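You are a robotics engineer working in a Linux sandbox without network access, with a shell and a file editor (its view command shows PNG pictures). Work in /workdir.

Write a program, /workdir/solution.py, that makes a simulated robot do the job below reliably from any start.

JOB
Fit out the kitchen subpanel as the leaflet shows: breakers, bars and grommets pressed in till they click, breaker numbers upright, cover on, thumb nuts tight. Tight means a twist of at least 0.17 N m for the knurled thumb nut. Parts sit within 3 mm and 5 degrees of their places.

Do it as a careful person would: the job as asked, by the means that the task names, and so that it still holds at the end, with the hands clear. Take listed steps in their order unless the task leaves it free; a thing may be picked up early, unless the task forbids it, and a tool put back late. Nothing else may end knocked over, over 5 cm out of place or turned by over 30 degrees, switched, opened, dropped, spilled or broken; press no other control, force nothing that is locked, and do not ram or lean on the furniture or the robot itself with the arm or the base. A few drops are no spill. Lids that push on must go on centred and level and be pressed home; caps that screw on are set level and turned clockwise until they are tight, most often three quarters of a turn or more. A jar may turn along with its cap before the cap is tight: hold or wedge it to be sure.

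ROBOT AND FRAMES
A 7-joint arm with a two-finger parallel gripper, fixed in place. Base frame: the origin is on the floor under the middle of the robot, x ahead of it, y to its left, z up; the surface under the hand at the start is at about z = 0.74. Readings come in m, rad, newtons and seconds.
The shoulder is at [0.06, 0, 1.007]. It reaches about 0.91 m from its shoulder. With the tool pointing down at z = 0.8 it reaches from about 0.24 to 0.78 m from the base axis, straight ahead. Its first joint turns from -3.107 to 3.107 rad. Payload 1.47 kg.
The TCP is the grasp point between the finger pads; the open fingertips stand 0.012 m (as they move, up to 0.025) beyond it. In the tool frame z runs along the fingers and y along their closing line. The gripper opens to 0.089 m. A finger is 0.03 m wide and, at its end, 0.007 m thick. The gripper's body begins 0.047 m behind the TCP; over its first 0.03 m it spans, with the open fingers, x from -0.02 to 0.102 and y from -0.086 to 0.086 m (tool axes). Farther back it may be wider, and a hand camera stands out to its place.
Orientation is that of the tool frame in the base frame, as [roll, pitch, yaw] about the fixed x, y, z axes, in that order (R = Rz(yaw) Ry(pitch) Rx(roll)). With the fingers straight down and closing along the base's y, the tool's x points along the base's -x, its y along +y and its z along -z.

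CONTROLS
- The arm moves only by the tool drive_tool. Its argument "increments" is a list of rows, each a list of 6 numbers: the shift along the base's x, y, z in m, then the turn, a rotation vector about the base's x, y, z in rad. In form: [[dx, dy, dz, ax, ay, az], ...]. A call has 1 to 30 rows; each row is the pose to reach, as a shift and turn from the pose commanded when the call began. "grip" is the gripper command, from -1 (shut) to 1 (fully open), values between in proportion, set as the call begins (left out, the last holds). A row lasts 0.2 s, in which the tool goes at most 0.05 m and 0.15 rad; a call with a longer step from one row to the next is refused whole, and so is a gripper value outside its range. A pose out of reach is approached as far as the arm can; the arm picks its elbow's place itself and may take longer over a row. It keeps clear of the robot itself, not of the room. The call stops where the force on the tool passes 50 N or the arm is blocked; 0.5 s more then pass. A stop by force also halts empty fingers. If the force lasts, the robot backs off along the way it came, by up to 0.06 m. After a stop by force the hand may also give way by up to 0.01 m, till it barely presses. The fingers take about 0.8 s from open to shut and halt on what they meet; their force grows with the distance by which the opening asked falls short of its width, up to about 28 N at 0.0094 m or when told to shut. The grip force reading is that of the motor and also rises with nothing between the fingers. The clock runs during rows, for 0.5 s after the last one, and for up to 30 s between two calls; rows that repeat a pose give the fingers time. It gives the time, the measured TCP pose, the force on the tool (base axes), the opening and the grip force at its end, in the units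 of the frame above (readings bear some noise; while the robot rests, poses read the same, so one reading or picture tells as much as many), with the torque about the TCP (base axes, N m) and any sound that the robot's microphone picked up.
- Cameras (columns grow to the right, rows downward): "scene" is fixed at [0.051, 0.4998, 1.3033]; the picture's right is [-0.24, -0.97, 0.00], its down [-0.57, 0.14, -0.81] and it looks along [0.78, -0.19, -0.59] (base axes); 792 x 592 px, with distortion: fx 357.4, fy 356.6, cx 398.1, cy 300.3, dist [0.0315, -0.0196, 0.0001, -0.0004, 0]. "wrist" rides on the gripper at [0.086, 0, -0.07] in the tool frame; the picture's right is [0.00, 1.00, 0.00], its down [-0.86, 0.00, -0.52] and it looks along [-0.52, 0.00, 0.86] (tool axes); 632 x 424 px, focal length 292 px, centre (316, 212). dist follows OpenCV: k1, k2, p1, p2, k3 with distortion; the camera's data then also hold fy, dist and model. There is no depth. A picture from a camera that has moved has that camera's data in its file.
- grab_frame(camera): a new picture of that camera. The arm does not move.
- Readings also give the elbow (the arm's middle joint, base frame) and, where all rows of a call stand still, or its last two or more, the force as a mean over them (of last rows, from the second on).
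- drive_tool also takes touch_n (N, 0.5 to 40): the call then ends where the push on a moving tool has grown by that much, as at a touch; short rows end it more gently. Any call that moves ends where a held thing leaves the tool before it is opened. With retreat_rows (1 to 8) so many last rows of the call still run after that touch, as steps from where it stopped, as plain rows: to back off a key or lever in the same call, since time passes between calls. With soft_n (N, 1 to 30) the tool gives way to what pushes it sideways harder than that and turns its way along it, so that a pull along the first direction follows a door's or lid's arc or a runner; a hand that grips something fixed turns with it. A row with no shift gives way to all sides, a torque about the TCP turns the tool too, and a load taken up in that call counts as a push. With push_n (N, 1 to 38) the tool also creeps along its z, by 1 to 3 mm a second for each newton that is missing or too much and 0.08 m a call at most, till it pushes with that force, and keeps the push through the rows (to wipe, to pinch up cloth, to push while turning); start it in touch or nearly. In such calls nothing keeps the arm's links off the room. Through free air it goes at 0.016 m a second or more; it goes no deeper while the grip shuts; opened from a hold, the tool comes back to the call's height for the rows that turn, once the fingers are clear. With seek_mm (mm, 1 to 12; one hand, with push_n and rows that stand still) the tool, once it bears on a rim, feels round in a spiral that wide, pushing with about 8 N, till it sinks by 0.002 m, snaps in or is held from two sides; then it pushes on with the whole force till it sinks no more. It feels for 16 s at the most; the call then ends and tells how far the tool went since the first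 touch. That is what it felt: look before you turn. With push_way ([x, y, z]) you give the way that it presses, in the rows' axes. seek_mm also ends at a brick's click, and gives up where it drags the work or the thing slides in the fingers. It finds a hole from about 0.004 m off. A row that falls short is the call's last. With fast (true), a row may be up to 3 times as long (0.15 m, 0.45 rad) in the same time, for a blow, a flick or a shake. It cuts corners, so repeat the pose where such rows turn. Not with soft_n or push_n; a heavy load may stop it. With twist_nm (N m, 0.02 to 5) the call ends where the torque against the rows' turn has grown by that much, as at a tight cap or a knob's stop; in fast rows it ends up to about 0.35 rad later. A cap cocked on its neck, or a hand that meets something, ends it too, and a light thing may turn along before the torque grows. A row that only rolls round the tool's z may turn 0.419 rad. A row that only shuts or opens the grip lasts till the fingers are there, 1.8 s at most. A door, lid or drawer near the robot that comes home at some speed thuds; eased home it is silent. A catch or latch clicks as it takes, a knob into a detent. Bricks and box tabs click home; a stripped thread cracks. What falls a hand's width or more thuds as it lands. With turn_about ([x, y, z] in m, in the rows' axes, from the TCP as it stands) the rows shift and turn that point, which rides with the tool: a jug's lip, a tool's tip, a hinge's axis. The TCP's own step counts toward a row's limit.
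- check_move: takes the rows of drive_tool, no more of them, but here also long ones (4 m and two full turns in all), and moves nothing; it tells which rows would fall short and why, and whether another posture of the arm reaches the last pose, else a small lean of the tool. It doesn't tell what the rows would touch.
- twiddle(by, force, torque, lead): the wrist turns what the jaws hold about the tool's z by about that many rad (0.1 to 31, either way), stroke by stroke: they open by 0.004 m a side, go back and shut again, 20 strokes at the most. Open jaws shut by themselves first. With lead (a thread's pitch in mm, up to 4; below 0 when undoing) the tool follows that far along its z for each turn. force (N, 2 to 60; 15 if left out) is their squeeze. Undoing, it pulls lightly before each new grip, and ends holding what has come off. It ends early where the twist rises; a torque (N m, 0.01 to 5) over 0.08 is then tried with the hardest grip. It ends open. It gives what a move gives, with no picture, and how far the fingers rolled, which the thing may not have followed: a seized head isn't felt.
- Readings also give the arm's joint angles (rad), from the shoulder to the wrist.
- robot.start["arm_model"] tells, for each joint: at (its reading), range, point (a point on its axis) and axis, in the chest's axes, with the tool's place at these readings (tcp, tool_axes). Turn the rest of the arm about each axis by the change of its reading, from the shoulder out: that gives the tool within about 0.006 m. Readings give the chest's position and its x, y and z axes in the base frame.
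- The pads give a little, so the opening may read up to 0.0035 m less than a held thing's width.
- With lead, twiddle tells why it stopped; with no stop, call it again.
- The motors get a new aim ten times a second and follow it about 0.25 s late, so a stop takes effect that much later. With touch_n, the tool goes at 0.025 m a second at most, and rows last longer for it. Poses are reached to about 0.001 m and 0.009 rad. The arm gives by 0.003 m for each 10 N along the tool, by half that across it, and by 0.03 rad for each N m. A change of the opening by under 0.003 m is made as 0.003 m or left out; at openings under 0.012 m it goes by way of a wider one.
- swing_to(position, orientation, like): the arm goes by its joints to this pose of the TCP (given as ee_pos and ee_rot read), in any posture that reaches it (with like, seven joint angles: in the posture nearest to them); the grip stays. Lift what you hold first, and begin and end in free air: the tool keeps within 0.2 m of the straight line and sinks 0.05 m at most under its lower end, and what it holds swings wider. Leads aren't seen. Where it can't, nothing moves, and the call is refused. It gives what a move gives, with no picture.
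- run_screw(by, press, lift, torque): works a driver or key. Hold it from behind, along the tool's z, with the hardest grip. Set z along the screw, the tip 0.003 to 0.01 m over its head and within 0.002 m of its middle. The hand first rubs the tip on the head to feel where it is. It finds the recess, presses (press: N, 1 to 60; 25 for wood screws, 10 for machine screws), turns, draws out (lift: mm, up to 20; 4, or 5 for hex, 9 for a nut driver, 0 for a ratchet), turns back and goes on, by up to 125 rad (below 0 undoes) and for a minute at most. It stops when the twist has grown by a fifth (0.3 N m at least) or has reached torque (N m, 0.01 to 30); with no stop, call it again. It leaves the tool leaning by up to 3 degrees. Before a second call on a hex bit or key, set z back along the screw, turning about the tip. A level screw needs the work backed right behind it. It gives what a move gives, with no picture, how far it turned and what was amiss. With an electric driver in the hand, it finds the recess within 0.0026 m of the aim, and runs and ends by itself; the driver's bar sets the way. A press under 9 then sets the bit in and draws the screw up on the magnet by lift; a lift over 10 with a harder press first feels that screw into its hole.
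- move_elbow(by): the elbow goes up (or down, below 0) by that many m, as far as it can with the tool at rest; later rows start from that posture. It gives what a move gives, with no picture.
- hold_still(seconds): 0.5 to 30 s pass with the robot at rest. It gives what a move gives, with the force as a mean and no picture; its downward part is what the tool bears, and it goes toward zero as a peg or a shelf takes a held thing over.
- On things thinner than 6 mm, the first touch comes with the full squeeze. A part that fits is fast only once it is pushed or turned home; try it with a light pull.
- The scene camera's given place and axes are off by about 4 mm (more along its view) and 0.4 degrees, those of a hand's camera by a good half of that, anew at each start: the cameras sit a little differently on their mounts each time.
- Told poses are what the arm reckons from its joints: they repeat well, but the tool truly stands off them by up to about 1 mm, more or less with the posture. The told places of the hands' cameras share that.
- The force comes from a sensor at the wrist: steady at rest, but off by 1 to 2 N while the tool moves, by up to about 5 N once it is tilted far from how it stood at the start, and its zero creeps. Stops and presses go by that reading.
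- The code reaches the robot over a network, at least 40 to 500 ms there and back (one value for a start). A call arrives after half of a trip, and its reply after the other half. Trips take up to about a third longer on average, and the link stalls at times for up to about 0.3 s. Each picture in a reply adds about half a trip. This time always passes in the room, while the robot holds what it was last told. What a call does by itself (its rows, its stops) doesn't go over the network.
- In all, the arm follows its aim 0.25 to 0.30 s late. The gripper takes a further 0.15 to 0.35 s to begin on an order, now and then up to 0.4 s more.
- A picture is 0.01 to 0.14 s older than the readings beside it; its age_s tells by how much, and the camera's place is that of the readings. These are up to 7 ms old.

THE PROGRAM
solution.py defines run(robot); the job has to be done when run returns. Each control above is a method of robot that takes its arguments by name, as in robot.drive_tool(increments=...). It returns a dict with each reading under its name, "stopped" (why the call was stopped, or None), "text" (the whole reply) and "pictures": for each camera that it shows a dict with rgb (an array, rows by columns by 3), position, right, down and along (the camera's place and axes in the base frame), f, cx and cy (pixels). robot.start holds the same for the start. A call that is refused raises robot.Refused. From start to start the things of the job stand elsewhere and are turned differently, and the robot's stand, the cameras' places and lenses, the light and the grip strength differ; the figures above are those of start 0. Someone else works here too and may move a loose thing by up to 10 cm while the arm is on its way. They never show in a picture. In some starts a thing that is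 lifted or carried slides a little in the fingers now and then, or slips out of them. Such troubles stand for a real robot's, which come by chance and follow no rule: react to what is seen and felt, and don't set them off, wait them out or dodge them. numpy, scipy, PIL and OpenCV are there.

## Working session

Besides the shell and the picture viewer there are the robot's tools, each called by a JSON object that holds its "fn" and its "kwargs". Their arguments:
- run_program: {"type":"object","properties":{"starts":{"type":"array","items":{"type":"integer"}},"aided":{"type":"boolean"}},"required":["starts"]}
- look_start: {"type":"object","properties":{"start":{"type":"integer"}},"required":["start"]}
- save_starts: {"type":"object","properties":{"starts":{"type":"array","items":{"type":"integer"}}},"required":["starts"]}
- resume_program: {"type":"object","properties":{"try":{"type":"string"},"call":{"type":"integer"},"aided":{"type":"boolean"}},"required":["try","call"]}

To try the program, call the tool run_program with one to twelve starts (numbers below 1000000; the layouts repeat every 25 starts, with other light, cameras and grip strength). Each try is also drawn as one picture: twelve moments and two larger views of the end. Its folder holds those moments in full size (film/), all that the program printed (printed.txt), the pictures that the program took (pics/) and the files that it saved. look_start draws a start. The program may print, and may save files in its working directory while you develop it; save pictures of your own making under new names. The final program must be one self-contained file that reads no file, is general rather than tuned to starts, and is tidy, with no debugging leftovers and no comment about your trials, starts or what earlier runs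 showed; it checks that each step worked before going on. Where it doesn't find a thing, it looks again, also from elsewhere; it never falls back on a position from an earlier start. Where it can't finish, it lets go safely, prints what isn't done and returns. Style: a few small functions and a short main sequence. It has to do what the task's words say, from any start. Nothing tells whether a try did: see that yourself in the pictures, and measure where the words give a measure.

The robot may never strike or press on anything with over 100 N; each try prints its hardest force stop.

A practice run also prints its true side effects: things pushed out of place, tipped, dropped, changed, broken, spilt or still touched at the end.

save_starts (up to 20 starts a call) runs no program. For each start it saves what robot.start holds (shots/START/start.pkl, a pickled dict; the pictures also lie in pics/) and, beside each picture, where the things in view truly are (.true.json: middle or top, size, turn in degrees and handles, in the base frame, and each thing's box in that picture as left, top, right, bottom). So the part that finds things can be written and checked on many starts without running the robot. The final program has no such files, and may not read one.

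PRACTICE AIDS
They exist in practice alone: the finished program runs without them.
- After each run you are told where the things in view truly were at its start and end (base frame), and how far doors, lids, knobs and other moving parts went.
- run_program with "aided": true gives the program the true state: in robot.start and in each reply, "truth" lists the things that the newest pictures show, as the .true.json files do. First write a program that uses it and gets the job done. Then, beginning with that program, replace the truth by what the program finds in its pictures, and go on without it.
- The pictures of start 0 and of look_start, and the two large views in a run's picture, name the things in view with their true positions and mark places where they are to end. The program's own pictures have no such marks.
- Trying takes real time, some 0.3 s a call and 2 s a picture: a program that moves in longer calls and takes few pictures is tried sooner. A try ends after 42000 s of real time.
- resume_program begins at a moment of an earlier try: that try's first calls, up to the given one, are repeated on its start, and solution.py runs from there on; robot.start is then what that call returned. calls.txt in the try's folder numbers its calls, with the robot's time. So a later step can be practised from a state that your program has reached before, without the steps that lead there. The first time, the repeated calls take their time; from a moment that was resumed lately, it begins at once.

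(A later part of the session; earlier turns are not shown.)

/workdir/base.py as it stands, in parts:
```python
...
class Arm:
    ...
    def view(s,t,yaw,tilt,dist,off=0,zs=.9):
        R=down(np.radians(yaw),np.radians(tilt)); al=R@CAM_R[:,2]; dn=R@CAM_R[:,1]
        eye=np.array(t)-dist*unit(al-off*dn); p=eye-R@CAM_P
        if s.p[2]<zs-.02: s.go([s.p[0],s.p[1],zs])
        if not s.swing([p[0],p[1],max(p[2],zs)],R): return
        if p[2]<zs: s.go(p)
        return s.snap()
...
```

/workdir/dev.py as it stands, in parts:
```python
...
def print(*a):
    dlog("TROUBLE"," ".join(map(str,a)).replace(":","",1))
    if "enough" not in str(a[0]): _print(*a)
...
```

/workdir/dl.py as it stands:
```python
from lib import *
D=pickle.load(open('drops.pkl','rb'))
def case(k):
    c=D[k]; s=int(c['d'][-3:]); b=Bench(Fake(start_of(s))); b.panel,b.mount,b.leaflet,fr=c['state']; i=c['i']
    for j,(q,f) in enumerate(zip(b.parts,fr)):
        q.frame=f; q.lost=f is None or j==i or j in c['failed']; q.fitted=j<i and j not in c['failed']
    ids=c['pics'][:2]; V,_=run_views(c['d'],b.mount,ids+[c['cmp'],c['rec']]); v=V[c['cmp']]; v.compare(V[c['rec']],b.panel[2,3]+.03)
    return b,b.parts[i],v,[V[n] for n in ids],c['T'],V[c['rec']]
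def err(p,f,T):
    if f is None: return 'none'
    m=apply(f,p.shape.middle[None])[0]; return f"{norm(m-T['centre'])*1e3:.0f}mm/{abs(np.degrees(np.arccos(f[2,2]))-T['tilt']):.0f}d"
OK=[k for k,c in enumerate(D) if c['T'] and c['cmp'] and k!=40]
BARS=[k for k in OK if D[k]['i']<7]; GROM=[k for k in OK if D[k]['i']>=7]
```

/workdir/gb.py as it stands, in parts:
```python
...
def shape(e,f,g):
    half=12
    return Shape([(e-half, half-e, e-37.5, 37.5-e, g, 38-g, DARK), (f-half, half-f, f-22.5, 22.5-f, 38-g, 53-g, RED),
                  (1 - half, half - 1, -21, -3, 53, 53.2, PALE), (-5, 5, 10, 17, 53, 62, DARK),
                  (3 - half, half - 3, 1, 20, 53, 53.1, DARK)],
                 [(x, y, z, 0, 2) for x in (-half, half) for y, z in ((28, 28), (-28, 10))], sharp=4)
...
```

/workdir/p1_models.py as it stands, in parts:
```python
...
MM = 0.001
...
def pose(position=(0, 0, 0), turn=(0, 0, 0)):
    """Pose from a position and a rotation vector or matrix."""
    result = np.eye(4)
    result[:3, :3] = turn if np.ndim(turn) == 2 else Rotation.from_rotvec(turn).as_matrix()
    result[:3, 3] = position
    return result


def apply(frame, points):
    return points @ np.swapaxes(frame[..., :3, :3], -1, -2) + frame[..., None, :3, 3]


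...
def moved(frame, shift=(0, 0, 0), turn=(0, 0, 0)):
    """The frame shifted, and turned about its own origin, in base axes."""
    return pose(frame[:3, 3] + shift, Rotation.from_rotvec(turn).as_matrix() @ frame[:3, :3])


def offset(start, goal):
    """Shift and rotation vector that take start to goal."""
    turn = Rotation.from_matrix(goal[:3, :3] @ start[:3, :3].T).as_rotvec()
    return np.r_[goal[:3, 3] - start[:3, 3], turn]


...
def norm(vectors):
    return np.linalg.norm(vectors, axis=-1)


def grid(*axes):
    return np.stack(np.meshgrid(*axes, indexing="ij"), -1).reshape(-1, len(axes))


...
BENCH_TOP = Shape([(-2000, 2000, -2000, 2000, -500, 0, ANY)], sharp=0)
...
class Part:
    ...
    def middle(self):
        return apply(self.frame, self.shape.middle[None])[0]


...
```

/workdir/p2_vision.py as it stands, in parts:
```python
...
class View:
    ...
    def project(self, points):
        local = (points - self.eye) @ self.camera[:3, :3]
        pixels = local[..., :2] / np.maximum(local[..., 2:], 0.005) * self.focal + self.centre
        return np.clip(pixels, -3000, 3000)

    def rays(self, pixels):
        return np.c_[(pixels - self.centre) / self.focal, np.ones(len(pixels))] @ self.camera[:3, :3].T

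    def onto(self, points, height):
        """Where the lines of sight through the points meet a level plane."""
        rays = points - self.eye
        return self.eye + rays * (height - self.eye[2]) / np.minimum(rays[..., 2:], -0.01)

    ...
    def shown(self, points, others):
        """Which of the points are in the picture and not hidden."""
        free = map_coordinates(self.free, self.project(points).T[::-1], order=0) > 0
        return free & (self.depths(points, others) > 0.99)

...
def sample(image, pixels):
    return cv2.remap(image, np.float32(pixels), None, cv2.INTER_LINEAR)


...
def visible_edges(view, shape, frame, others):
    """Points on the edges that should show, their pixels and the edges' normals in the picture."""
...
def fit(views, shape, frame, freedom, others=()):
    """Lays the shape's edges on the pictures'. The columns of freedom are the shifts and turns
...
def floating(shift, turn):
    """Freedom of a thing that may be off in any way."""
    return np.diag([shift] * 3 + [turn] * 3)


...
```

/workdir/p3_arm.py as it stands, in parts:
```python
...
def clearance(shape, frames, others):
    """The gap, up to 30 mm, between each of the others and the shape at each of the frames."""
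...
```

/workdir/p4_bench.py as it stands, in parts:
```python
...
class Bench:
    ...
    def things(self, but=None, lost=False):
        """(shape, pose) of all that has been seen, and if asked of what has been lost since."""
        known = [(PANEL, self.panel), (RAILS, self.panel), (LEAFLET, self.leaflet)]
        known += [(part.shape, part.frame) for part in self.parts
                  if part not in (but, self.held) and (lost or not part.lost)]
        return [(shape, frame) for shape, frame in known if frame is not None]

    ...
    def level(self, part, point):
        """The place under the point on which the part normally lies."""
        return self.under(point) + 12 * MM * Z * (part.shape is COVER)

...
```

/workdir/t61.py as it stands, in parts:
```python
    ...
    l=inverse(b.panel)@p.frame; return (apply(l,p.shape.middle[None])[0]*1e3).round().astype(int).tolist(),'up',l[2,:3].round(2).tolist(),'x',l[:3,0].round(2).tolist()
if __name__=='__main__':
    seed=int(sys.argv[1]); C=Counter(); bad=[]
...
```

```bash
cd /workdir && cat > es.py <<'E'
from dl import *
def grain(view, points, others):
    """How strongly, and which way (as a doubled angle), edges run at a level grid of points."""
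    pixels = view.project(points)
    image = cv2.GaussianBlur(np.log(sample(cv2.GaussianBlur(view.rgb,(0,0),0.5), pixels).mean(2) + 25), (0, 0), 0.7)
    slope = np.gradient(image, axis=0) + 1j * np.gradient(image, axis=1)
    field = slope ** 2 / (np.abs(slope) ** 2 + EPS ** 2) * view.shown(points.reshape(-1, 3), others).reshape(image.shape)
    return cv2.GaussianBlur(np.float32(np.dstack([field.real, field.imag])), (0, 0), BLUR)
EPS=.02; BLUR=1.2
def attitudes(shape,panel):
    """Poses with one of the shape's axes level."""
    hinges=[np.eye(4)] if shape.size>.06 else [np.eye(4),pose(turn=Z*np.pi/2),pose(turn=Y*np.pi/2)]
    out=[]
    for h in hinges:
        for yaw,roll in grid(np.radians(np.arange(0,180,9 if shape.size>.06 else 15)),np.radians(np.arange(0,360 if shape.size>.06 else 180,15))):
            out.append(pose(turn=panel[:3,:3])@pose(turn=Z*yaw)@pose(turn=X*roll)@h)
    return out
def guesses_by_edges(views, shape, place, others, solids, panel, count=40):
    step,slack,half=MM,26,int(shape.size/2/MM*1.3)
    axis=np.arange(-half-slack,half+slack+1)*step
    plane=place+grid(axis,axis,[0]).reshape(len(axis),-1,3)
    fields=[grain(v,plane,()) for v in views]
    found=[]; lifts=np.arange(-8,26,3)*MM; n=2*slack+1
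    for R in attitudes(shape,panel):
        frame=pose(place)@R@pose(-shape.middle); total=np.zeros((len(lifts),n,n),np.float32); cnt=20
        for v,field in zip(views,fields):
            pts,pix,nor=visible_edges(v,shape,frame,())
            if len(pts)<12: continue
            a=v.onto(pts,place[2]); t=v.onto(v.eye+v.rays(pix+nor[:,::-1]*[1,-1]),place[2])-a; t=t[:,0]+1j*t[:,1]; w=-(t/abs(t))**2
            ij=np.clip(np.rint((a-place)[:,:2]/step).astype(int)+half,0,2*half); tpl=np.zeros((2*half+1,2*half+1,2),np.float32)
            np.add.at(tpl,tuple(ij.T),np.c_[w.real,w.imag]); sc=cv2.matchTemplate(field,tpl,cv2.TM_CCORR); cnt+=len(pts)
            par=(place-v.eye)[:2]/(v.eye[2]-place[2])/step
            for k,dz in enumerate(lifts):
                total[k]+=cv2.warpAffine(sc,np.array([[1,0,-par[1]*dz],[0,1,-par[0]*dz]]),(n,n))
        total/=cnt; tops=[]
        flat=total.reshape(len(lifts),-1); best=flat.argmax(1)
        for k,j in enumerate(best): found.append((flat[k,j],moved(frame,[(j//n-slack)*step,(j%n-slack)*step,lifts[k]])))
    found.sort(key=lambda x:-x[0]); found=found[:1500]
    gaps=clearance(shape,np.array([f for _,f in found]),solids).min(0)
    keep=[]
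    for (s,f),g in zip(found,gaps):
        if -3.5*MM<g<3*MM and all(norm(offset(f@pose(shape.middle),o@pose(shape.middle))*np.repeat([1,.02],3))>5*MM for _,o in keep): keep.append((s,f))
        if len(keep)==count: break
    return keep
if __name__=='__main__':
  for k in (BARS+GROM)[int(sys.argv[1])::2] if len(sys.argv)<3 else map(int,sys.argv[2:]):
    b,p,v,close,T,_=case(k); sh=p.shape; others=b.things(p); solids=others+[(BENCH_TOP,b.panel)]; t0=time.time()
    place=np.array(T['centre'])+np.r_[np.random.default_rng(k).uniform(-.012,.012,2),0]; place[2]=b.panel[2,3]+.032
    views=[v]+close; G=guesses_by_edges(views,sh,place,others,solids,b.panel); t1=time.time()
    R=[]
    for s,f in G:
        e,f=fit(views,sh,f,floating(1.5*MM,.07),others); gap=abs(clearance(sh,f[None],solids).min()); R.append((e-15*max(gap-1.5*MM,0),f,s))
    first=next((j for j,(s,f) in enumerate(G) if norm(apply(f,sh.middle[None])[0]-T['centre'])<4*MM),None)
    R.sort(key=lambda x:-x[0])
    print(k,p.name,f'{t1-t0:.0f}s first',first,'top',f'{G[0][0]:.2f}',err(p,G[0][1],T),'fit',[(round(float(e),2),round(float(s),2),err(p,f,T)) for e,f,s in R[:3]],flush=True)
E
export OMP_NUM_THREADS=1 OPENBLAS_NUM_THREADS=1; time (python3 es.py 0 > o1.txt 2>&1 & python3 es.py 1 > o2.txt 2>&1; wait); sort -k2,3 -s o1.txt o2.txt
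```

```text
8 green bar 8s first 13 top 0.48 24mm/63d fit [(0.54, 0.35, '1mm/1d'), (0.54, 0.31, '1mm/1d'), (0.54, 0.35, '1mm/2d')]
11 green bar 7s first 0 top 0.45 3mm/63d fit [(0.7, 0.33, '2mm/1d'), (0.69, 0.32, '2mm/1d'), (0.54, 0.31, '26mm/55d')]
38 green bar 5s first 5 top 0.47 13mm/102d fit [(0.7, 0.38, '1mm/1d'), (0.66, 0.36, '1mm/4d'), (0.63, 0.35, '1mm/4d')]
14 green bar 9s first 7 top 0.32 28mm/75d fit [(0.74, 0.25, '0mm/0d'), (0.69, 0.22, '1mm/0d'), (0.69, 0.23, '2mm/8d')]
18 green bar 8s first 6 top 0.39 10mm/84d fit [(0.72, 0.38, '2mm/6d'), (0.71, 0.28, '2mm/7d'), (0.7, 0.34, '1mm/2d')]
23 green bar 6s first 0 top 0.34 1mm/0d fit [(0.73, 0.3, '1mm/2d'), (0.73, 0.34, '1mm/1d'), (0.72, 0.32, '2mm/2d')]
27 green bar 6s first 13 top 0.30 7mm/69d fit [(0.63, 0.22, '1mm/1d'), (0.63, 0.22, '1mm/3d'), (0.52, 0.24, '3mm/3d')]
31 green bar 7s first 3 top 0.43 13mm/165d fit [(0.59, 0.39, '4mm/178d'), (0.56, 0.3, '24mm/165d'), (0.54, 0.32, '9mm/177d')]
34 green bar 6s first 2 top 0.39 6mm/63d fit [(0.57, 0.31, '3mm/1d'), (0.57, 0.31, '3mm/1d'), (0.52, 0.3, '2mm/4d')]
12 left grommet 4s first 2 top 0.38 5mm/31d fit [(0.6, 0.38, '1mm/32d'), (0.59, 0.36, '1mm/32d'), (0.56, 0.28, '1mm/1d')]
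24 left grommet 4s first None top 0.36 31mm/129d fit [(0.44, 0.33, '4mm/73d'), (0.43, 0.33, '6mm/70d'), (0.37, 0.36, '31mm/129d')]
28 left grommet 5s first 28 top 0.40 14mm/15d fit [(0.58, 0.36, '3mm/5d'), (0.57, 0.36, '3mm/5d'), (0.56, 0.35, '1mm/5d')]
1 left grommet 5s first None top 0.46 25mm/120d fit [(0.57, 0.35, '2mm/5d'), (0.57, 0.35, '2mm/4d'), (0.4, 0.29, '8mm/90d')]
9 left grommet 5s first 0 top 0.34 2mm/60d fit [(0.48, 0.3, '1mm/1d'), (0.48, 0.31, '1mm/1d'), (0.47, 0.31, '1mm/1d')]
15 left grommet 4s first 0 top 0.34 2mm/0d fit [(0.6, 0.34, '1mm/2d'), (0.6, 0.34, '1mm/2d'), (0.59, 0.27, '1mm/1d')]
19 left grommet 4s first 38 top 0.41 43mm/17d fit [(0.63, 0.34, '1mm/0d'), (0.41, 0.37, '45mm/102d'), (0.4, 0.39, '49mm/86d')]
21 left grommet 4s first 4 top 0.43 17mm/103d fit [(0.57, 0.29, '2mm/1d'), (0.53, 0.31, '2mm/57d'), (0.47, 0.3, '18mm/8d')]
35 left grommet 5s first None top 0.38 28mm/46d fit [(0.29, 0.37, '27mm/148d'), (0.28, 0.38, '31mm/47d'), (0.28, 0.38, '29mm/149d')]
39 left grommet 4s first 0 top 0.32 2mm/0d fit [(0.52, 0.32, '1mm/1d'), (0.52, 0.32, '1mm/1d'), (0.5, 0.29, '4mm/13d')]
2 right grommet 4s first 1 top 0.40 7mm/0d fit [(0.49, 0.34, '1mm/0d'), (0.49, 0.36, '3mm/1d'), (0.49, 0.34, '1mm/1d')]
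16 right grommet 4s first 0 top 0.50 2mm/14d fit [(0.66, 0.46, '2mm/5d'), (0.66, 0.5, '2mm/6d'), (0.63, 0.43, '2mm/9d')]
20 right grommet 3s first 5 top 0.38 5mm/0d fit [(0.58, 0.35, '3mm/0d'), (0.58, 0.35, '3mm/0d'), (0.57, 0.36, '0mm/0d')]
32 right grommet 5s first 11 top 0.40 34mm/45d fit [(0.49, 0.36, '1mm/90d'), (0.49, 0.36, '1mm/90d'), (0.48, 0.39, '27mm/44d')]
36 right grommet 5s first 0 top 0.43 2mm/5d fit [(0.54, 0.39, '2mm/1d'), (0.54, 0.43, '2mm/1d'), (0.54, 0.41, '1mm/1d')]
25 right grommet 4s first 3 top 0.37 25mm/45d fit [(0.53, 0.36, '3mm/0d'), (0.53, 0.35, '3mm/0d'), (0.43, 0.33, '25mm/59d')]
29 right grommet 5s first None top 0.33 31mm/51d fit [(0.37, 0.27, '8mm/39d'), (0.35, 0.3, '8mm/126d'), (0.34, 0.3, '10mm/125d')]
0 white bar 8s first 1 top 0.44 6mm/63d fit [(0.69, 0.39, '1mm/1d'), (0.68, 0.39, '1mm/1d'), (0.68, 0.35, '1mm/1d')]
17 white bar 7s first 0 top 0.43 3mm/22d fit [(0.71, 0.43, '2mm/3d'), (0.7, 0.32, '2mm/3d'), (0.69, 0.39, '2mm/2d')]
22 white bar 9s first 0 top 0.42 4mm/12d fit [(0.71, 0.41, '1mm/2d'), (0.71, 0.34, '1mm/2d'), (0.7, 0.28, '1mm/1d')]
26 white bar 6s first 7 top 0.52 8mm/139d fit [(0.59, 0.39, '1mm/3d'), (0.55, 0.4, '6mm/134d'), (0.55, 0.37, '3mm/3d')]
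30 white bar 5s first 0 top 0.51 2mm/180d fit [(0.55, 0.5, '5mm/156d'), (0.53, 0.41, '7mm/163d'), (0.53, 0.48, '4mm/154d')]
33 white bar 5s first 0 top 0.41 2mm/180d fit [(0.63, 0.35, '1mm/1d'), (0.53, 0.41, '3mm/168d'), (0.52, 0.33, '5mm/14d')]
7 white bar 7s first 1 top 0.38 28mm/75d fit [(0.68, 0.38, '2mm/1d'), (0.68, 0.37, '1mm/2d'), (0.66, 0.35, '2mm/4d')]
10 white bar 7s first None top 0.27 39mm/57d fit [(0.42, 0.18, '47mm/22d'), (0.41, 0.21, '44mm/28d'), (0.41, 0.18, '43mm/30d')]
real	2m42.561s
user	5m16.413s
sys	0m2.781s
```

```bash
cd /workdir && cmp solution.py old/final_d.py && echo same && wc -l p?_*.py solution.py es.py dl.py && cat build.sh && ls runs | tail -5 && ls old
```

```text
same
   236 p1_models.py
   416 p2_vision.py
   169 p3_arm.py
   231 p4_bench.py
   302 p5_plan.py
   252 p6_job.py
    20 p7_main.py
  1587 solution.py
    55 es.py
    13 dl.py
  3281 total
if [ "$1" = final ]; then cat p[1-9]_*.py > solution.py; else cat p[1-9]_*.py dev.py ${1:-x_job.py} > solution.py; fi; python3 -m py_compile solution.py
030_start309
030_start310
030_start311
030_start312
030_start313
c10
c11
c12
c13
c5
c6
c7
c8
c9
final_a.py
final_b.py
final_c.py
final_d.py
p1_models.py
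p2_vision.py
p3_arm.py
p4_bench.py
p5_plan.py
p6_job.py
```

```bash
cd /workdir && cat p1_models.py p2_vision.py
```

```text
"""Fits out the kitchen subpanel: breakers, bars, grommets, cover and thumb nuts.

Every thing is a few coloured blocks. The wrist camera finds it by those colours and fixes its
pose by the blocks' edges; grips and paths are tested against the same blocks.
Poses are 4 x 4 matrices. Shapes are written in mm; all else is in m, rad and N.
"""
import contextlib
import itertools
from dataclasses import dataclass

import cv2
import numpy as np
from scipy.ndimage import map_coordinates
from scipy.optimize import least_squares
from scipy.spatial.transform import Rotation

MM = 0.001
TABLE = 0.74
WIDEST = 0.089
X, Y, Z = np.eye(3)
CORNERS = np.array(list(itertools.product((0, 1), repeat=3)))
WOOD, DARK, PALE, GREY, RED, BLUE, YELLOW, GREEN, ANY, SHINY = range(10)


class Trouble(Exception):
    """A step did not work."""


class Refusal(Trouble):
    """The robot would not make a move."""


# ---------------------------------------------------------------- poses

def pose(position=(0, 0, 0), turn=(0, 0, 0)):
    """Pose from a position and a rotation vector or matrix."""
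    result = np.eye(4)
    result[:3, :3] = turn if np.ndim(turn) == 2 else Rotation.from_rotvec(turn).as_matrix()
    result[:3, 3] = position
    return result


def apply(frame, points):
    return points @ np.swapaxes(frame[..., :3, :3], -1, -2) + frame[..., None, :3, 3]


def inverse(frame):
    return np.linalg.inv(frame)


def moved(frame, shift=(0, 0, 0), turn=(0, 0, 0)):
    """The frame shifted, and turned about its own origin, in base axes."""
    return pose(frame[:3, 3] + shift, Rotation.from_rotvec(turn).as_matrix() @ frame[:3, :3])


def offset(start, goal):
    """Shift and rotation vector that take start to goal."""
    turn = Rotation.from_matrix(goal[:3, :3] @ start[:3, :3].T).as_rotvec()
    return np.r_[goal[:3, 3] - start[:3, 3], turn]


def upward(frame):
    """The frame's axes that point more or less up, the steepest first."""
    return [np.eye(3)[k] * np.sign(frame[2, k]) for k in np.argsort(-np.abs(frame[2, :3])) if abs(frame[2, k]) > 0.5]


def norm(vectors):
    return np.linalg.norm(vectors, axis=-1)


def grid(*axes):
    return np.stack(np.meshgrid(*axes, indexing="ij"), -1).reshape(-1, len(axes))


# ---------------------------------------------------------------- shapes

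class Shape:
    """Blocks (x0, x1, y0, y1, z0, z1, colour), of which the first `sharp` have visible edges,
    and rings (x, y, z, axis, radius). The origin is the middle of the underside. `rests` are the
    axes that may point up, `fold` is how often it repeats in a turn about z, `key` its main colour."""

    def __init__(self, blocks, rings=(), sharp=None, spacing=3, rests=(Z,), odd=(), fold=1, key=GREY):
        self.rests, self.odd, self.key = rests, odd, key
        self.twins = np.array([pose(turn=Z * 2 * np.pi * k / fold) for k in range(fold)])
        blocks = np.array(blocks, float)
        self.blocks = np.sort(blocks[:, :6].reshape(-1, 3, 2)).transpose(0, 2, 1) * MM
        self.centres, self.halves = self.blocks.mean(1), np.diff(self.blocks, axis=1)[:, 0] / 2
        self.colours = blocks[:, 6].astype(int)
        self.corners = self.blocks[:, :1] + CORNERS * np.diff(self.blocks, axis=1)
        self.bounds = np.array([self.blocks.min((0, 1)), self.blocks.max((0, 1))])
        self.middle = self.bounds.mean(0)
        self.size = norm(self.bounds[1] - self.bounds[0])
        edges = []
        for corners in self.corners[:sharp]:
            for a, b in itertools.combinations(corners, 2):
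                count = int(norm(b - a) / (spacing * MM))
                if np.count_nonzero(b - a) == 1:
                    edges += [(a + (b - a) * (i + 0.5) / count, b - a) for i in range(count)]
        self.straight = len(edges)
        for *centre, axis, radius in rings:
            u, v = np.roll(np.eye(3), -axis, 0)[1:] * radius * MM
            for a in np.linspace(0, 2 * np.pi, int(8 + 2.5 * radius), endpoint=False):
                edges.append((np.array(centre) * MM + u * np.cos(a) + v * np.sin(a),
                              v * np.cos(a) - u * np.sin(a)))
        self.edges, self.tangents = np.array(edges).reshape(-1, 2, 3).transpose(1, 0, 2)

    def resting(self, up, place, yaw):
        """Pose on a level surface, with the direction `up` upward and the middle over `place`."""
        side = np.cross(np.eye(3)[np.abs(up).argmin()], up)
        frame = pose(turn=Z * yaw) @ pose(turn=np.array([side, np.cross(up, side), up * norm(side)]) / norm(side))
        frame[:3, 3] = place - frame[:3, :3] @ self.middle
        frame[2, 3] = place[2] - (self.corners @ up).min()
        return frame

    def directions(self):
        """Directions all round it, about 18 degrees apart, but none that its symmetry repeats."""
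        for slope in np.linspace(0, np.pi, 11):
            count = max(1, round(20 * np.sin(slope) / len(self.twins)))
            for bearing in np.arange(count) * 2 * np.pi / len(self.twins) / count:
                yield np.r_[np.sin(slope) * np.array([np.cos(bearing), np.sin(bearing)]), np.cos(slope)]


def breaker_shape(colour, half):
    toggle = 5 if half < 20 else half - 1.7
    return Shape([(-half, half, -37.2, 37.2, 0, 38, DARK), (-half, half, -22.2, 22.2, 38, 53, colour),
                  (0.7 - half, half - 0.7, -21, -3, 53, 53.2, PALE), (-toggle, toggle, 10, 17, 53, 62, DARK),
                  (2.7 - half, half - 2.7, 1, 20, 53, 53.1, DARK)],
                 [(x, y, z, 0, 2) for x in (-half, half) for y, z in ((28, 28), (-28, 10))], sharp=4,
                 rests=(Z, X, -X), odd=(Y, -Y), key=colour)


def bar_shape(colour, metal):
    screws = range(-25, 26, 10)
    return Shape([(-35, 35, -7, 7, 0, 20, colour), (-33, 33, -5, 5, 20, 29, metal)]
                 + [(x - 2.6, x + 2.6, -2.6, 2.6, 29, 30, PALE) for x in screws],
                 [(x, *ring) for x in screws for ring in ((-5, 24.5, 1, 2), (5, 24.5, 1, 2), (0, 30, 2, 3))],
                 sharp=2, spacing=2, rests=(Z, Y), odd=(-Z,), fold=2, key=colour)


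def panel_shape():
    blocks = [(x - 6.2, x + 6.2, -0.2, 50.2, 22, 22.1, WOOD) for x in range(-70, 71, 28)]
    blocks += [(-115, 115, 87, 90, 12, 61.8, GREY), (-115, 115, -90, -87, 12, 38, GREY),
               (-44, 44, -90, -87, 38, 61.8, GREY), (-115, 115, -90, 90, 12, 15, GREY),
               (-85.5, 85.5, -16, 66, 15, 22, DARK)]
    for s in (-1, 1):
        colour = GREEN if s > 0 else GREY
        blocks += [(s * 112, s * 115, -90, 90, 12, 61.8, GREY), (s * 66, s * 115, -90, -87, 38, 61.8, GREY),
                   (s * 83.3, s * 85.5, -16, 66, 22, 30, DARK), (-85.5, 85.5, 25 + s * 39, 25 + s * 41, 22, 30, DARK)]
        for k in (-1, 1):
            blocks += [(s * 9.8, s * 86.2, k * 8.2 - 50, k * 10.2 - 50, 15, 22, colour),
                       (s * 48 + k * 36.2, s * 48 + k * 38.2, -60.2, -39.8, 15, 22, colour)]
    sharp = len(blocks)
    blocks += [(x - 0.8, x + 0.8, -14, 64, 22, 30, DARK) for x in (-28, 0, 28, 56)]
    blocks += [(x - r, x + r, -45 - r, -45 + r, 15, z, GREY) for x in (-102, 102) for r, z in ((5.5, 62), (2, 76))]
    blocks += [(-140, 140, -106, 106, 0, 12, WOOD)]
    return Shape(blocks, [(x, -45, 76.6, 2, 2.3) for x in (-102, 102)], sharp, spacing=6)


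PANEL = panel_shape()
GROMMET = Shape([(-15, 15, -8.2, -2.7, 0, 28, DARK), (-15, 15, 2.7, 8.2, 0, 28, DARK),
                 (-9.8, 9.8, -2.7, 2.7, 4, 28, DARK)],
                [(0, y, 15.7, 1, r) for y in (-8.4, 8.4) for r in (6, 9)], spacing=1.5,
                rests=(Y, Z, -Z, X), fold=2)
NUT = Shape([(-x, x, -y, y, 5.2, 16, SHINY) for x, y in ((13, 3.4), (11.5, 6.7), (6.7, 11.5), (3.4, 13))]
            + [(-6.3, 6.3, -6.3, 6.3, 0, 5.2, SHINY), (-2.2, 2.2, -2.2, 2.2, -0.1, 16.1, DARK)],
            [(0, 0, z, 2, r) for z, r in ((16, 3.15), (16, 3.2), (16, 13.5), (5.1, 13.5), (0, 9), (0, 4.1))],
            sharp=0, rests=(Z, -Z), odd=(X,), fold=12)
COVER = Shape([(-118, 118, -93, 0.8, 0, 2, GREY), (-118, 118, 49.2, 93, 0, 2, GREY),
               (-118, -84, 0.8, 49.2, 0, 2, GREY), (84, 118, 0.8, 49.2, 0, 2, GREY),
               (-84.2, 84.2, 56, 72, 2, 2.1, PALE), (-24.6, 24.6, -31.7, -20.3, 2, 23.5, DARK)],
              [(x, -45, 2, 2, 4.1) for x in (-102, 102)], spacing=4)
LEAFLET = Shape([(-210, 210, 0, 1, 0, 282, GREY)]
                + [(-208, 208, y, y + 60, 0, z, ANY) for y, z in ((1, 280), (61, 210), (121, 140))],
                sharp=1, spacing=8)
RAILS = Shape([(185, 201, -136, 26, 0, 12, WOOD), (375, 391, -136, 26, 0, 12, WOOD), (200, 376, -66, -44, 0, 6, WOOD)],
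              sharp=0)  # the cover's rest, in the panel's frame
LINK = Shape([(-45, 45, -45, 45, -45, 45, ANY)], sharp=0)

# Zones to keep out of, in the panel's frame: the kits on either side, the room that the leaflet
# may take till it has been seen, and the layer in which loose things lie.
NEIGHBOURS = Shape([(475, 1200, -125, 35, 0, 45, ANY), (555, 1200, -140, 170, 0, 45, ANY),
                    (615, 1200, -140, 170, 0, 200, ANY), (555, 1200, 165, 450, 0, 285, ANY),
                    (-555, -1200, 40, 450, 0, 130, ANY)], sharp=0)
BEHIND_PANEL = Shape([(-300, 300, 140, 450, 0, 180, ANY), (-300, 300, 200, 450, 180, 280, ANY)], sharp=0)
BENCH_TOP = Shape([(-2000, 2000, -2000, 2000, -500, 0, ANY)], sharp=0)
LOW_LAYER = Shape([(-2000, 2000, -2000, 2000, -500, 58, ANY)], sharp=0)


@dataclass(eq=False)
class Part:
    """`seat` is its place in the panel. To fit it, the fingers close across its y, `width` apart,
    with their tips at `tips`; it meets the rim of its place `entry` over the seat and is inside
    under `depth`. To move it about they take one of the blocks `handles`. A part is `astray` if it
    does not lie flat on the bench, and `lodged` if it has fallen into its own place."""
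    name: str
    shape: Shape
    seat: tuple
    tips: tuple
    width: float
    handles: list
    entry: float
    depth: float
    frame: np.ndarray = None
    lost: bool = True
    astray: bool = False
    lodged: bool = False
    fitted: bool = False

    def __post_init__(self):
        self.seat, self.tips = pose(np.array(self.seat) * MM), np.array(self.tips) * MM
        self.width, self.entry, self.depth = self.width * MM, self.entry * MM, self.depth * MM
        self.handles = np.reshape(self.handles, (-1, 3, 2)).transpose(0, 2, 1) * MM

    @property
    def middle(self):
        return apply(self.frame, self.shape.middle[None])[0]


def parts_in_order():
    """What the leaflet shows, step by step. The panel's x is to the right, its y to the back."""
    breakers = [Part(f"{name} breaker", breaker_shape(colour, half - 0.3), (x, 25, 22), (0, 0, 41), 45,
                     [(-half, half, -37.5, 37.5, 0, 38), (-half, half, -22.5, 7.5, 0, 53.2),
                      (-half, half, -22.5, 22.5, 38, 53)], 10, 4)
                for name, colour, half, x in (("grey", GREY, 26, -56), ("left red", RED, 12, -14),
                                              ("blue", BLUE, 12, 14), ("right red", RED, 12, 42),
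                                              ("yellow", YELLOW, 12, 70))]
    bars = [Part(f"{name} bar", bar_shape(colour, metal), (x, -50, 15), (0, 0, 12), 14,
                 [(-35, 35, -7, 7, 0, 20), (-33, 33, -5, 5, 0, 30)], 9, 5.5)
            for name, colour, metal, x in (("white", PALE, GREY, -48), ("green", GREEN, YELLOW, 48))]
    sides = (("left", -1), ("right", 1))
    grommets = [Part(f"{name} grommet", GROMMET, (55 * s, -88.5, 34), (0, 0, 12), 16.4,
                     [(-15, 15, -8.2, 8.2, 0, 28)], 24, 8) for name, s in sides]
    cover = Part("cover", COVER, (0, 0, 62), (0, -26, 6), 12, [], 15, 4)
    nuts = [Part(f"{name} nut", NUT, (102 * s, -45, 64), (0, 0, 4), 27, [(-13.5, 13.5, -13.5, 13.5, 0, 16)], 13, 11)
            for name, s in sides]
    return breakers + bars + grommets + [cover] + nuts


# ---------------------------------------------------------------- seeing

FAR = 1e3


def reach_of_tips(opening):
    """How far the fingertips stand beyond the TCP."""
    return np.sqrt(0.055 ** 2 - (opening / 2 - 0.009) ** 2) - 0.0299


def hand_shape(opening):
    tip, pad = reach_of_tips(opening) / MM, opening / 2 / MM
    steps = ((7, 0, 20, 15), (12, 20, 36, 15), (24, 36, 48, 17), (42, 48, 78, 17))
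    blocks = [(-x, x, s * pad, s * (pad + y), tip - a, tip - b, DARK) for s in (-1, 1) for y, a, b, x in steps]
    blocks += [(-24, 24, -55, 55, -47, -100, PALE), (-38, 38, -50, 50, -100, -150, PALE),
               (-53, -30, -38, 38, -78, -120, DARK), (75, 103, -22, 22, -62, -85, DARK),
               (85, 114, -22, 22, -78, -100, DARK), (-45, 45, -45, 45, -150, -290, PALE)]
    return Shape(blocks, sharp=0)


def cast(shape, frame, eye, rays):
    """Multiples of the rays at which they meet the shape, and a code for the face met."""
    eye, rays = apply(inverse(frame), eye[None]), (rays @ frame[:3, :3] + 1e-12).T.copy()
    a, b = (shape.blocks - eye).transpose(1, 2, 0)[..., None] / rays[:, None]
    enter = np.minimum(a, b)
    depth = enter.max(0)
    depth[(depth > np.maximum(a, b).min(0)) | (depth < 0)] = FAR
    block, each = depth.argmin(0), np.arange(depth.shape[1])
    return depth[block, each], 3 * shape.colours[block] + enter[:, block, each].argmax(0)


def ramp(values, low, high):
    return np.clip((values - low) / (high - low), 0, 1)


def tones(rgb):
    """Lightness, redness and blueness of each pixel, and of the well lit wood among them."""
    log = np.log(cv2.GaussianBlur(rgb, (0, 0), 0.7) + 12)
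    light, red, blue = channels = np.array([log[..., 1], log[..., 0] - log[..., 1], log[..., 2] - log[..., 1]])
    wood = (red > 0.03) & (red < 0.33) & (blue < -0.15) & (blue > -0.6) & (light > 4.2)
    if wood.sum() < 500:
        wood = light >= np.median(light)
    return channels, np.median(channels[:, wood & (light >= np.median(light[wood]))], axis=1)


def colour_maps(rgb, tint):
    """For each colour class, how well each pixel fits it (-1 to 1), with the wood's tint as a reference."""
    channels, wood = tones(rgb)
    light, red, blue = channels - np.r_[wood[0], wood[1:] if tint is None else tint][:, None, None]
    maps = np.zeros(rgb.shape[:2] + (8,), np.float32)
    maps[..., RED] = ramp(red - 0.3 * np.maximum(-blue, 0), 0.3, 0.5) * ramp(blue, -0.2, 0)
    maps[..., BLUE] = ramp(blue - red, 0.65, 1)
    maps[..., YELLOW] = ramp(-blue, 0.08, 0.26) * ramp(red, 0.28, 0.18)
    maps[..., GREEN] = ramp(-red, 0.2, 0.38) * ramp(blue, 0.25, 0.1)
    plain = 1 - maps.max(2)
    maps[..., GREY] = plain * np.maximum(ramp(blue - red, 0.12, 0.28), ramp(-light, 1.15, 1.45))
    maps[..., DARK] = maps[..., GREY] * ramp(-light, 0.15, 0.5)
    maps[..., PALE] = maps[..., GREY] * ramp(-light, 0.85, 0.45)
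    maps[..., WOOD] = plain - maps[..., GREY]
    return 2 * maps - 1


class View:
    """A picture, with the blocks of the hand left out of it."""

    def __init__(self, picture, mount, hand=None, tint=None):
        self.rgb = picture["rgb"].astype(np.float32)
        axes = np.column_stack([picture[k] for k in ("right", "down", "along")])
< truncated lines 307-383 >
...h < FAR, np.where(lit, GREY, faces // 3), 255).reshape(cells, cells)
    near = cv2.dilate(np.uint8(labels < 255), np.ones((5, 5))) > 0
    weights = np.float32(labels[..., None] == np.arange(8))
    weights[..., WOOD] += near & (labels == 255)
    weights /= np.sqrt(weights.sum((0, 1)) + 30)
    return weights / weights.sum()


def match(view, shape, frames, radius, others):
    """Slides each pose over the picture by up to radius: (score, pose), the best first."""
    step = max(shape.size / 45, 1.3 * MM)
    corners = np.array([apply(frame, shape.corners) for frame in frames]).reshape(-1, 3)
    centre = (corners.min(0) + corners.max(0)) / 2
    span = min(np.abs(view.onto(corners, centre[2]) - centre).max(), 1.5 * shape.size)
    cells, slack = 2 * int(span / step) + 7, int(radius / step)
    axis = np.arange(-(cells // 2) - slack, cells // 2 + slack + 1) * step
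    maps = view.colours(centre + grid(axis, axis, [0]).reshape(len(axis), -1, 3), others)
    colours = sorted({WOOD, shape.key, *shape.colours} - {ANY, SHINY})
    maps, found = np.ascontiguousarray(maps[..., colours]), []
    for frame in frames:
        weights = np.ascontiguousarray(stencil(view, shape, frame, centre, cells, step)[..., colours])
        _, score, _, (j, i) = cv2.minMaxLoc(cv2.matchTemplate(maps, weights, cv2.TM_CCORR))
        found.append((score, moved(frame, np.array([i - slack, j - slack, 0]) * step)))
    return sorted(found, key=lambda item: -item[0])


def visible_edges(view, shape, frame, others):
    """Points on the edges that should show, their pixels and the edges' normals in the picture."""
    points = apply(frame, shape.edges)
    pixels = view.project(points)
    along = view.project(apply(frame, shape.edges + 0.01 * shape.tangents)) - pixels
    normals = along[:, ::-1] * [-1, 1] / (norm(along)[:, None] + 1e-9)
    depth = (points - view.eye) @ view.camera[:3, 2]
    (a, face_a), (b, face_b) = (cast(shape, frame, view.eye, view.rays(pixels + s * normals)) for s in (-0.3, 0.3))
    differ = (face_a != face_b) | (np.abs(a - b) > 4 * MM)
    differ[shape.straight:] = True
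    keep = differ & (np.minimum(a, b) > depth - 1.2 * MM) & view.shown(points, others)
    keep &= (np.abs(pixels - view.centre) < view.centre - 4).all(1)
    return points[keep], pixels[keep], normals[keep]


def contrast(view, pixels, normals, radius):
    """Steps across each edge, in pixels, and the picture's gradient and relative contrast there."""
    steps = np.arange(-radius - 0.5, radius + 0.6, 0.25)
    line = pixels[:, None] + steps[:, None] * normals[:, None]
    along = normals[:, None, ::-1] * [-1, 1]
    values = sum(cv2.remap(view.rgb, np.float32(line + s * along), None, cv2.INTER_CUBIC,
                           borderMode=cv2.BORDER_REPLICATE) for s in (-1.2, 0, 1.2)) / 3
    slope = norm(values[:, 4:] - values[:, :-4])
    strength = slope / (values[:, 2:-2].mean(2) + 40)
    return steps[2:-2], slope, strength ** 2 / (strength ** 2 + 0.09 ** 2)


def edge_rates(view, points, normals, pivot):
    """Pixels by which each edge moves along its normal with a shift, and a turn about the pivot."""
    local = (points - view.eye) @ view.camera[:3, :3]
    rates = np.c_[normals, -(normals * local[:, :2]).sum(1) / local[:, 2]] * view.focal / local[:, 2:]
    rates = rates @ view.camera[:3, :3].T
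    return np.c_[rates, np.cross(points - pivot, rates)]


def edge_errors(view, pixels, normals, radius):
    """Distance to the nearest clear edge in the picture, and a weight for it."""
    steps, slope, strength = contrast(view, pixels, normals, radius + 0.5)
    peaks = (slope[:, 1:-1] > slope[:, :-2]) & (slope[:, 1:-1] >= slope[:, 2:])
    merit = peaks * strength[:, 1:-1] / (1 + (2 * steps[1:-1] / radius) ** 2)
    each, k = np.arange(len(pixels)), merit.argmax(1) + 1
    before, at, after = slope[each, k - 1], slope[each, k], slope[each, k + 1]
    errors = steps[k] + np.clip(0.125 * (after - before) / np.maximum(2 * at - before - after, 1e-6), -0.2, 0.2)
    return errors, merit.max(1)


def coarse_fit(strength, rates):
    """The change of pose that brings the most edges onto strong contrast, by ever narrower random search."""
    random, gone, width = np.random.default_rng(0), np.zeros(rates.shape[1]), strength.shape[1]
    for spread in (1.2, 0.6, 0.3, 0.12):
        blur = cv2.GaussianBlur(np.float32(strength), (0, 1), max(0.047 * width * spread, 0.15))
        trials = gone + spread * random.normal(size=(700, len(gone)))
        trials[0] = gone
        index = np.clip(np.rint(4 * trials @ rates.T + width // 2), 0, width - 1).astype(int)
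        gone = trials[np.argmax(blur[np.arange(len(rates)), index].mean(1) - 0.004 * (trials ** 2).sum(1))]
    return gone


def fit(views, shape, frame, freedom, others=()):
    """Lays the shape's edges on the pictures'. The columns of freedom are the shifts and turns
    (about its middle) by which the pose may be off. Gives the share of edges met, and the pose."""
    centred = pose(shape.middle)
    start, result = frame @ centred, frame
    for stage in range(5):
        seen = [(view, *visible_edges(view, shape, result, others)) for view in views]
        seen = [(view, points, marks) for view, points, *marks in seen if len(points) >= 12]
        if not seen:
            return 0, frame
        pivot = (result @ centred)[:3, 3]
        rates = np.vstack([edge_rates(view, points, marks[1], pivot) for view, points, marks in seen]) @ freedom
        if stage == 0:
            radius = int(np.clip(2.5 * np.percentile(norm(rates), 80), 2, 40))
            gone = coarse_fit(np.vstack([contrast(view, *marks, radius)[2] for view, _, marks in seen]), rates)
        else:
            radius = 2.5 if stage < 3 else 1.5
            errors, weights = np.hstack([edge_errors(view, *marks, radius) for view, _, marks in seen])
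            weighted = rates.T * weights
            gone = gone + np.linalg.solve(weighted @ rates + np.eye(len(gone)), weighted @ errors - gone)
        change = freedom @ gone
        result = moved(start, change[:3], change[3:]) @ inverse(centred)
    return (weights.sum() + 6) / (len(weights) + 20), result


def best_of(found):
    return max(found, key=lambda item: item[0], default=(0, None))


def sliding(shift=3 * MM, turn=0.1):
    """Freedom of a thing that rests on a level surface."""
    return np.diag([shift, shift, 0.3 * MM, 0.001, 0.001, turn])


def floating(shift, turn):
    """Freedom of a thing that may be off in any way."""
    return np.diag([shift] * 3 + [turn] * 3)


def calibrate(views, panel):
    """The panel's pose and the camera's seat on its mount that fit all the views together."""
    marks = []
    for view in views:
        _, own = fit([view], PANEL, panel, np.diag([3 * MM, 3 * MM, 2 * MM, 0.003, 0.003, 0.012]))
        points, pixels, normals = visible_edges(view, PANEL, own, ())
        if len(points) < 100:
            continue
        errors, weights = edge_errors(view, pixels, normals, 1.5)
        marks.append((view, apply(inverse(own), points), pixels + errors[:, None] * normals,
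                      normals * weights[:, None]))
    spread = np.array([10 * MM, 10 * MM, 2 * MM, 0.001, 0.001, 0.05] + [2 * MM] * 3 + [0.004] * 3)

    def residuals(scaled):
        shift, turn, *seat = (scaled * spread).reshape(4, 3)
        misses = [scaled]
        for view, points, pixels, normals in marks:
            view.mount(pose(*seat))
            misses.append(((view.project(apply(moved(panel, shift, turn), points)) - pixels) * normals).sum(1))
        return np.concatenate(misses)

    shift, turn, *seat = (least_squares(residuals, np.zeros(12), loss="soft_l1", f_scale=0.4).x * spread).reshape(4, 3)
    return moved(panel, shift, turn), pose(*seat)


def blobs(view, shape, panel, others):
    """(strength, place) of the patches round the panel that have about the shape's size, and its colour
    or, in a compared view, are new. Those seen from straight above count most."""
    step = 4 * MM
    points = apply(panel, grid(np.arange(-150, 125) * step, np.arange(-62, 112) * step, [10 * MM])).reshape(275, -1, 3)
    patch = -view.colours(points, ())[..., WOOD] if view.compared else view.colours(points, others)[..., shape.key]
    patch, width = np.maximum(patch, 0), min(shape.size / 6, 0.03) / step
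    blob = cv2.GaussianBlur(patch, (0, 0), width) - cv2.GaussianBlur(patch, (0, 0), 2.5 * width)
    peaks = (blob == cv2.dilate(blob, np.ones((9, 9)))) & (blob > 0.04)
    rays = points[peaks] - view.eye
    places = view.eye + rays * np.minimum(view.depths(points[peaks], others), 1)[:, None]
    return zip(-blob[peaks] * rays[:, 2] / norm(rays), places)


def distinct(found, count):
    """The poses of the first so many (score, pose) pairs that are turned clearly unlike each other."""
    frames = []
    for score, frame in found:
        if len(frames) < count and score > max(0.1, found[0][0] - 0.15):
            frames += [frame] * all(np.trace(frame[:3, :3].T @ other[:3, :3]) < 2.76 for other in frames)
    return frames


def confirm(views, shape, frame, others, freedom=sliding()):
    """Refines a pose, and scores it by both edges and colours. A part cannot be just where its like lies."""
    edges, frame = fit(views, shape, frame, freedom, others)
    if any(other is shape and norm((taken - frame) @ np.r_[shape.middle, 1]) < 10 * MM for other, taken in others):
        return 0, frame
    edges += 0.14 * (shape is NUT and frame[2, 2] < -0.7)  # the rim of the hub is too faint to count in full
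    return (edges + np.mean([match(view, shape, [frame], 0, others)[0][0] for view in views])) / 2, frame


def outlined(view, shape, frame, others):
    """How clearly the wood ends at the outline of a flat shape."""
    _, pixels, normals = visible_edges(view, shape, frame, others)
    outward = normals * np.sign(((pixels - pixels.mean(0)) * normals).sum(1))[:, None]
    return sum(np.sign(k) * map_coordinates(view.maps[..., WOOD], (pixels + k * outward).T[::-1], order=1).sum()
               for k in (-4, -2.5, -1, 1, 2.5, 4)) / (len(pixels) + 1)


def recognise_leaflet(view, panel, others):
    """The best (score, pose) for the leaflet. It goes by where the wood ends, as printed lines look like edges."""
    frames = [panel @ pose(0.19 * Y, Z * yaw) @ pose(turn=-0.37 * X) for yaw in np.radians(np.arange(-16, 17, 2))]
    frames = [fit([view], LEAFLET, frame, sliding(6 * MM, 0.02), others)[1]
              for _, frame in match(view, LEAFLET, frames, 0.1, others)]
    frames = [frame @ pose(shift * MM * X) for frame in frames for shift in range(-30, 31, 2)]
    return best_of((outlined(view, LEAFLET, frame, others), frame) for frame in frames)


def recognise(view, shape, place, radius, others):
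    """The best (score, pose) for the shape at rest on the level of the place, within radius of it."""
    yaws = np.radians(np.arange(0, 360, 12))
    best = (0, None)
    for rests, doubt in ((shape.rests, 0), (shape.odd, 0.1)):
        frames = [shape.resting(up, place, yaw) for up in rests
                  for yaw in (yaws[:len(yaws) // len(shape.twins)] if up[2] else yaws)]
        for frame in distinct(match(view, shape, frames, radius, others), 12) if frames and best[0] < 0.6 else ():
            score, frame = confirm([view], shape, frame, others)
            overlap = -clearance(shape, frame[None], others).min()
            best = best_of([best, (score - doubt - 20 * max(overlap - 4 * MM, 0), frame)])
    return best


def settled(view, shape, frame, solids):
    """The pose moved along the line of sight till the shape bears on one of the solids."""
    sight = apply(frame, shape.middle[None])[0] - view.eye
    line = np.array([moved(frame, sight / norm(sight) * depth) for depth in np.arange(-40, 40) * 2 * MM])
    sunk = np.maximum(-clearance(shape, line, solids).min(0), 0)
    return line[max(np.argmax(sunk > 3 * MM) - 2, 0)]


def guesses_astray(view, shape, place, others, solids):
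    """Poses in which the shape may lie anyhow near the place."""
    frames = [shape.resting(up, place, yaw) for up in shape.directions() for yaw in np.radians(np.arange(0, 360, 15))]
    found = match(view, shape, frames, 0.35 * shape.size, others)
    return [settled(view, shape, frame, solids) for frame in distinct(found, 50)]


def guesses_aslant(view, shape, solids):
    """Poses in which a large flat shape may lie in the middle of the view, face up and a little aslant."""
    found = []
    for height in (0.02, 0.05, 0.08):
        place = view.onto(view.eye + view.camera[:3, 2], TABLE + height)
        frames = [shape.resting(Z, place, yaw) for yaw in np.radians(np.arange(0, 360, 6))]
        found += match(view, shape, frames, 0.15, ())
    flat = best_of(found)[1]
    frames = [moved(flat, turn=slope * pose(turn=Z * bearing)[:3, 0]) @ pose(turn=Z * yaw)
              for slope, bearing, yaw in grid([0.1, 0.2, 0.3, 0.4], np.arange(12) * np.pi / 6, [-0.1, 0, 0.1])]
    found = [match(view, shape, [settled(view, shape, frame, solids)], 0.03, ())[0] for frame in [flat] + frames]
    return [frame for _, frame in sorted(found, key=lambda item: -item[0])[:20]]


def recognise_astray(views, shape, guesses, others, solids):
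    """The best (score, pose) that grows from the guesses and neither floats over the solids nor sinks into them."""
    found = [(0, frame) for frame in guesses]
    for count, freedom in ((52, floating(3 * MM, 0.12)), (12, floating(2 * MM, 0.08)), (4, floating(MM, 0.03))):
        found = [confirm(views, shape, frame, others, freedom) for _, frame in found[:count]]
        gaps = [abs(clearance(shape, frame[None], solids).min()) for _, frame in found]
        found = [(score - 15 * max(gap - 1.5 * MM, 0), frame) for (score, frame), gap in zip(found, gaps)]
        found.sort(key=lambda item: -item[0])
    return best_of(found)


def glimpse_panel(view):
    """(score, rough pose) of the panel, known from afar by its six copper strips."""
    def detail(image):
        return np.float32(image) - cv2.GaussianBlur(np.float32(image), (0, 0), 4)

    step = 3 * MM
    points = grid(np.arange(-100, 300) * step, np.arange(-266, 266) * step, [TABLE + 22 * MM]).reshape(400, -1, 3)
    red, _, blue = cv2.split(sample(view.rgb, view.project(points)))
    warmth = np.clip(detail((red - blue) / (red + blue + 20)), -0.12, 0.12)
    found = []
    for yaw in np.radians(np.arange(-90, 90, 3)):
        x, y, _ = apply(pose(turn=-Z * yaw), grid(*[np.arange(-35, 36) * 3] * 2, [0])).T.reshape(3, 71, 71)
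        strips = detail((abs(x % 28 - 14) < 6) & (abs(x) < 84) & (abs(y) < 25))
        _, score, _, (j, i) = cv2.minMaxLoc(cv2.matchTemplate(warmth, strips, cv2.TM_CCORR))
        frame = pose(points[i + 35, j + 35], Z * yaw)
        if frame[:2, 1] @ frame[:2, 3] < 0:
            frame = moved(frame, turn=Z * np.pi)
        found.append((score / (strips ** 2).sum(), frame @ pose(np.array([0, -25, -22]) * MM)))
    return best_of(found)
```

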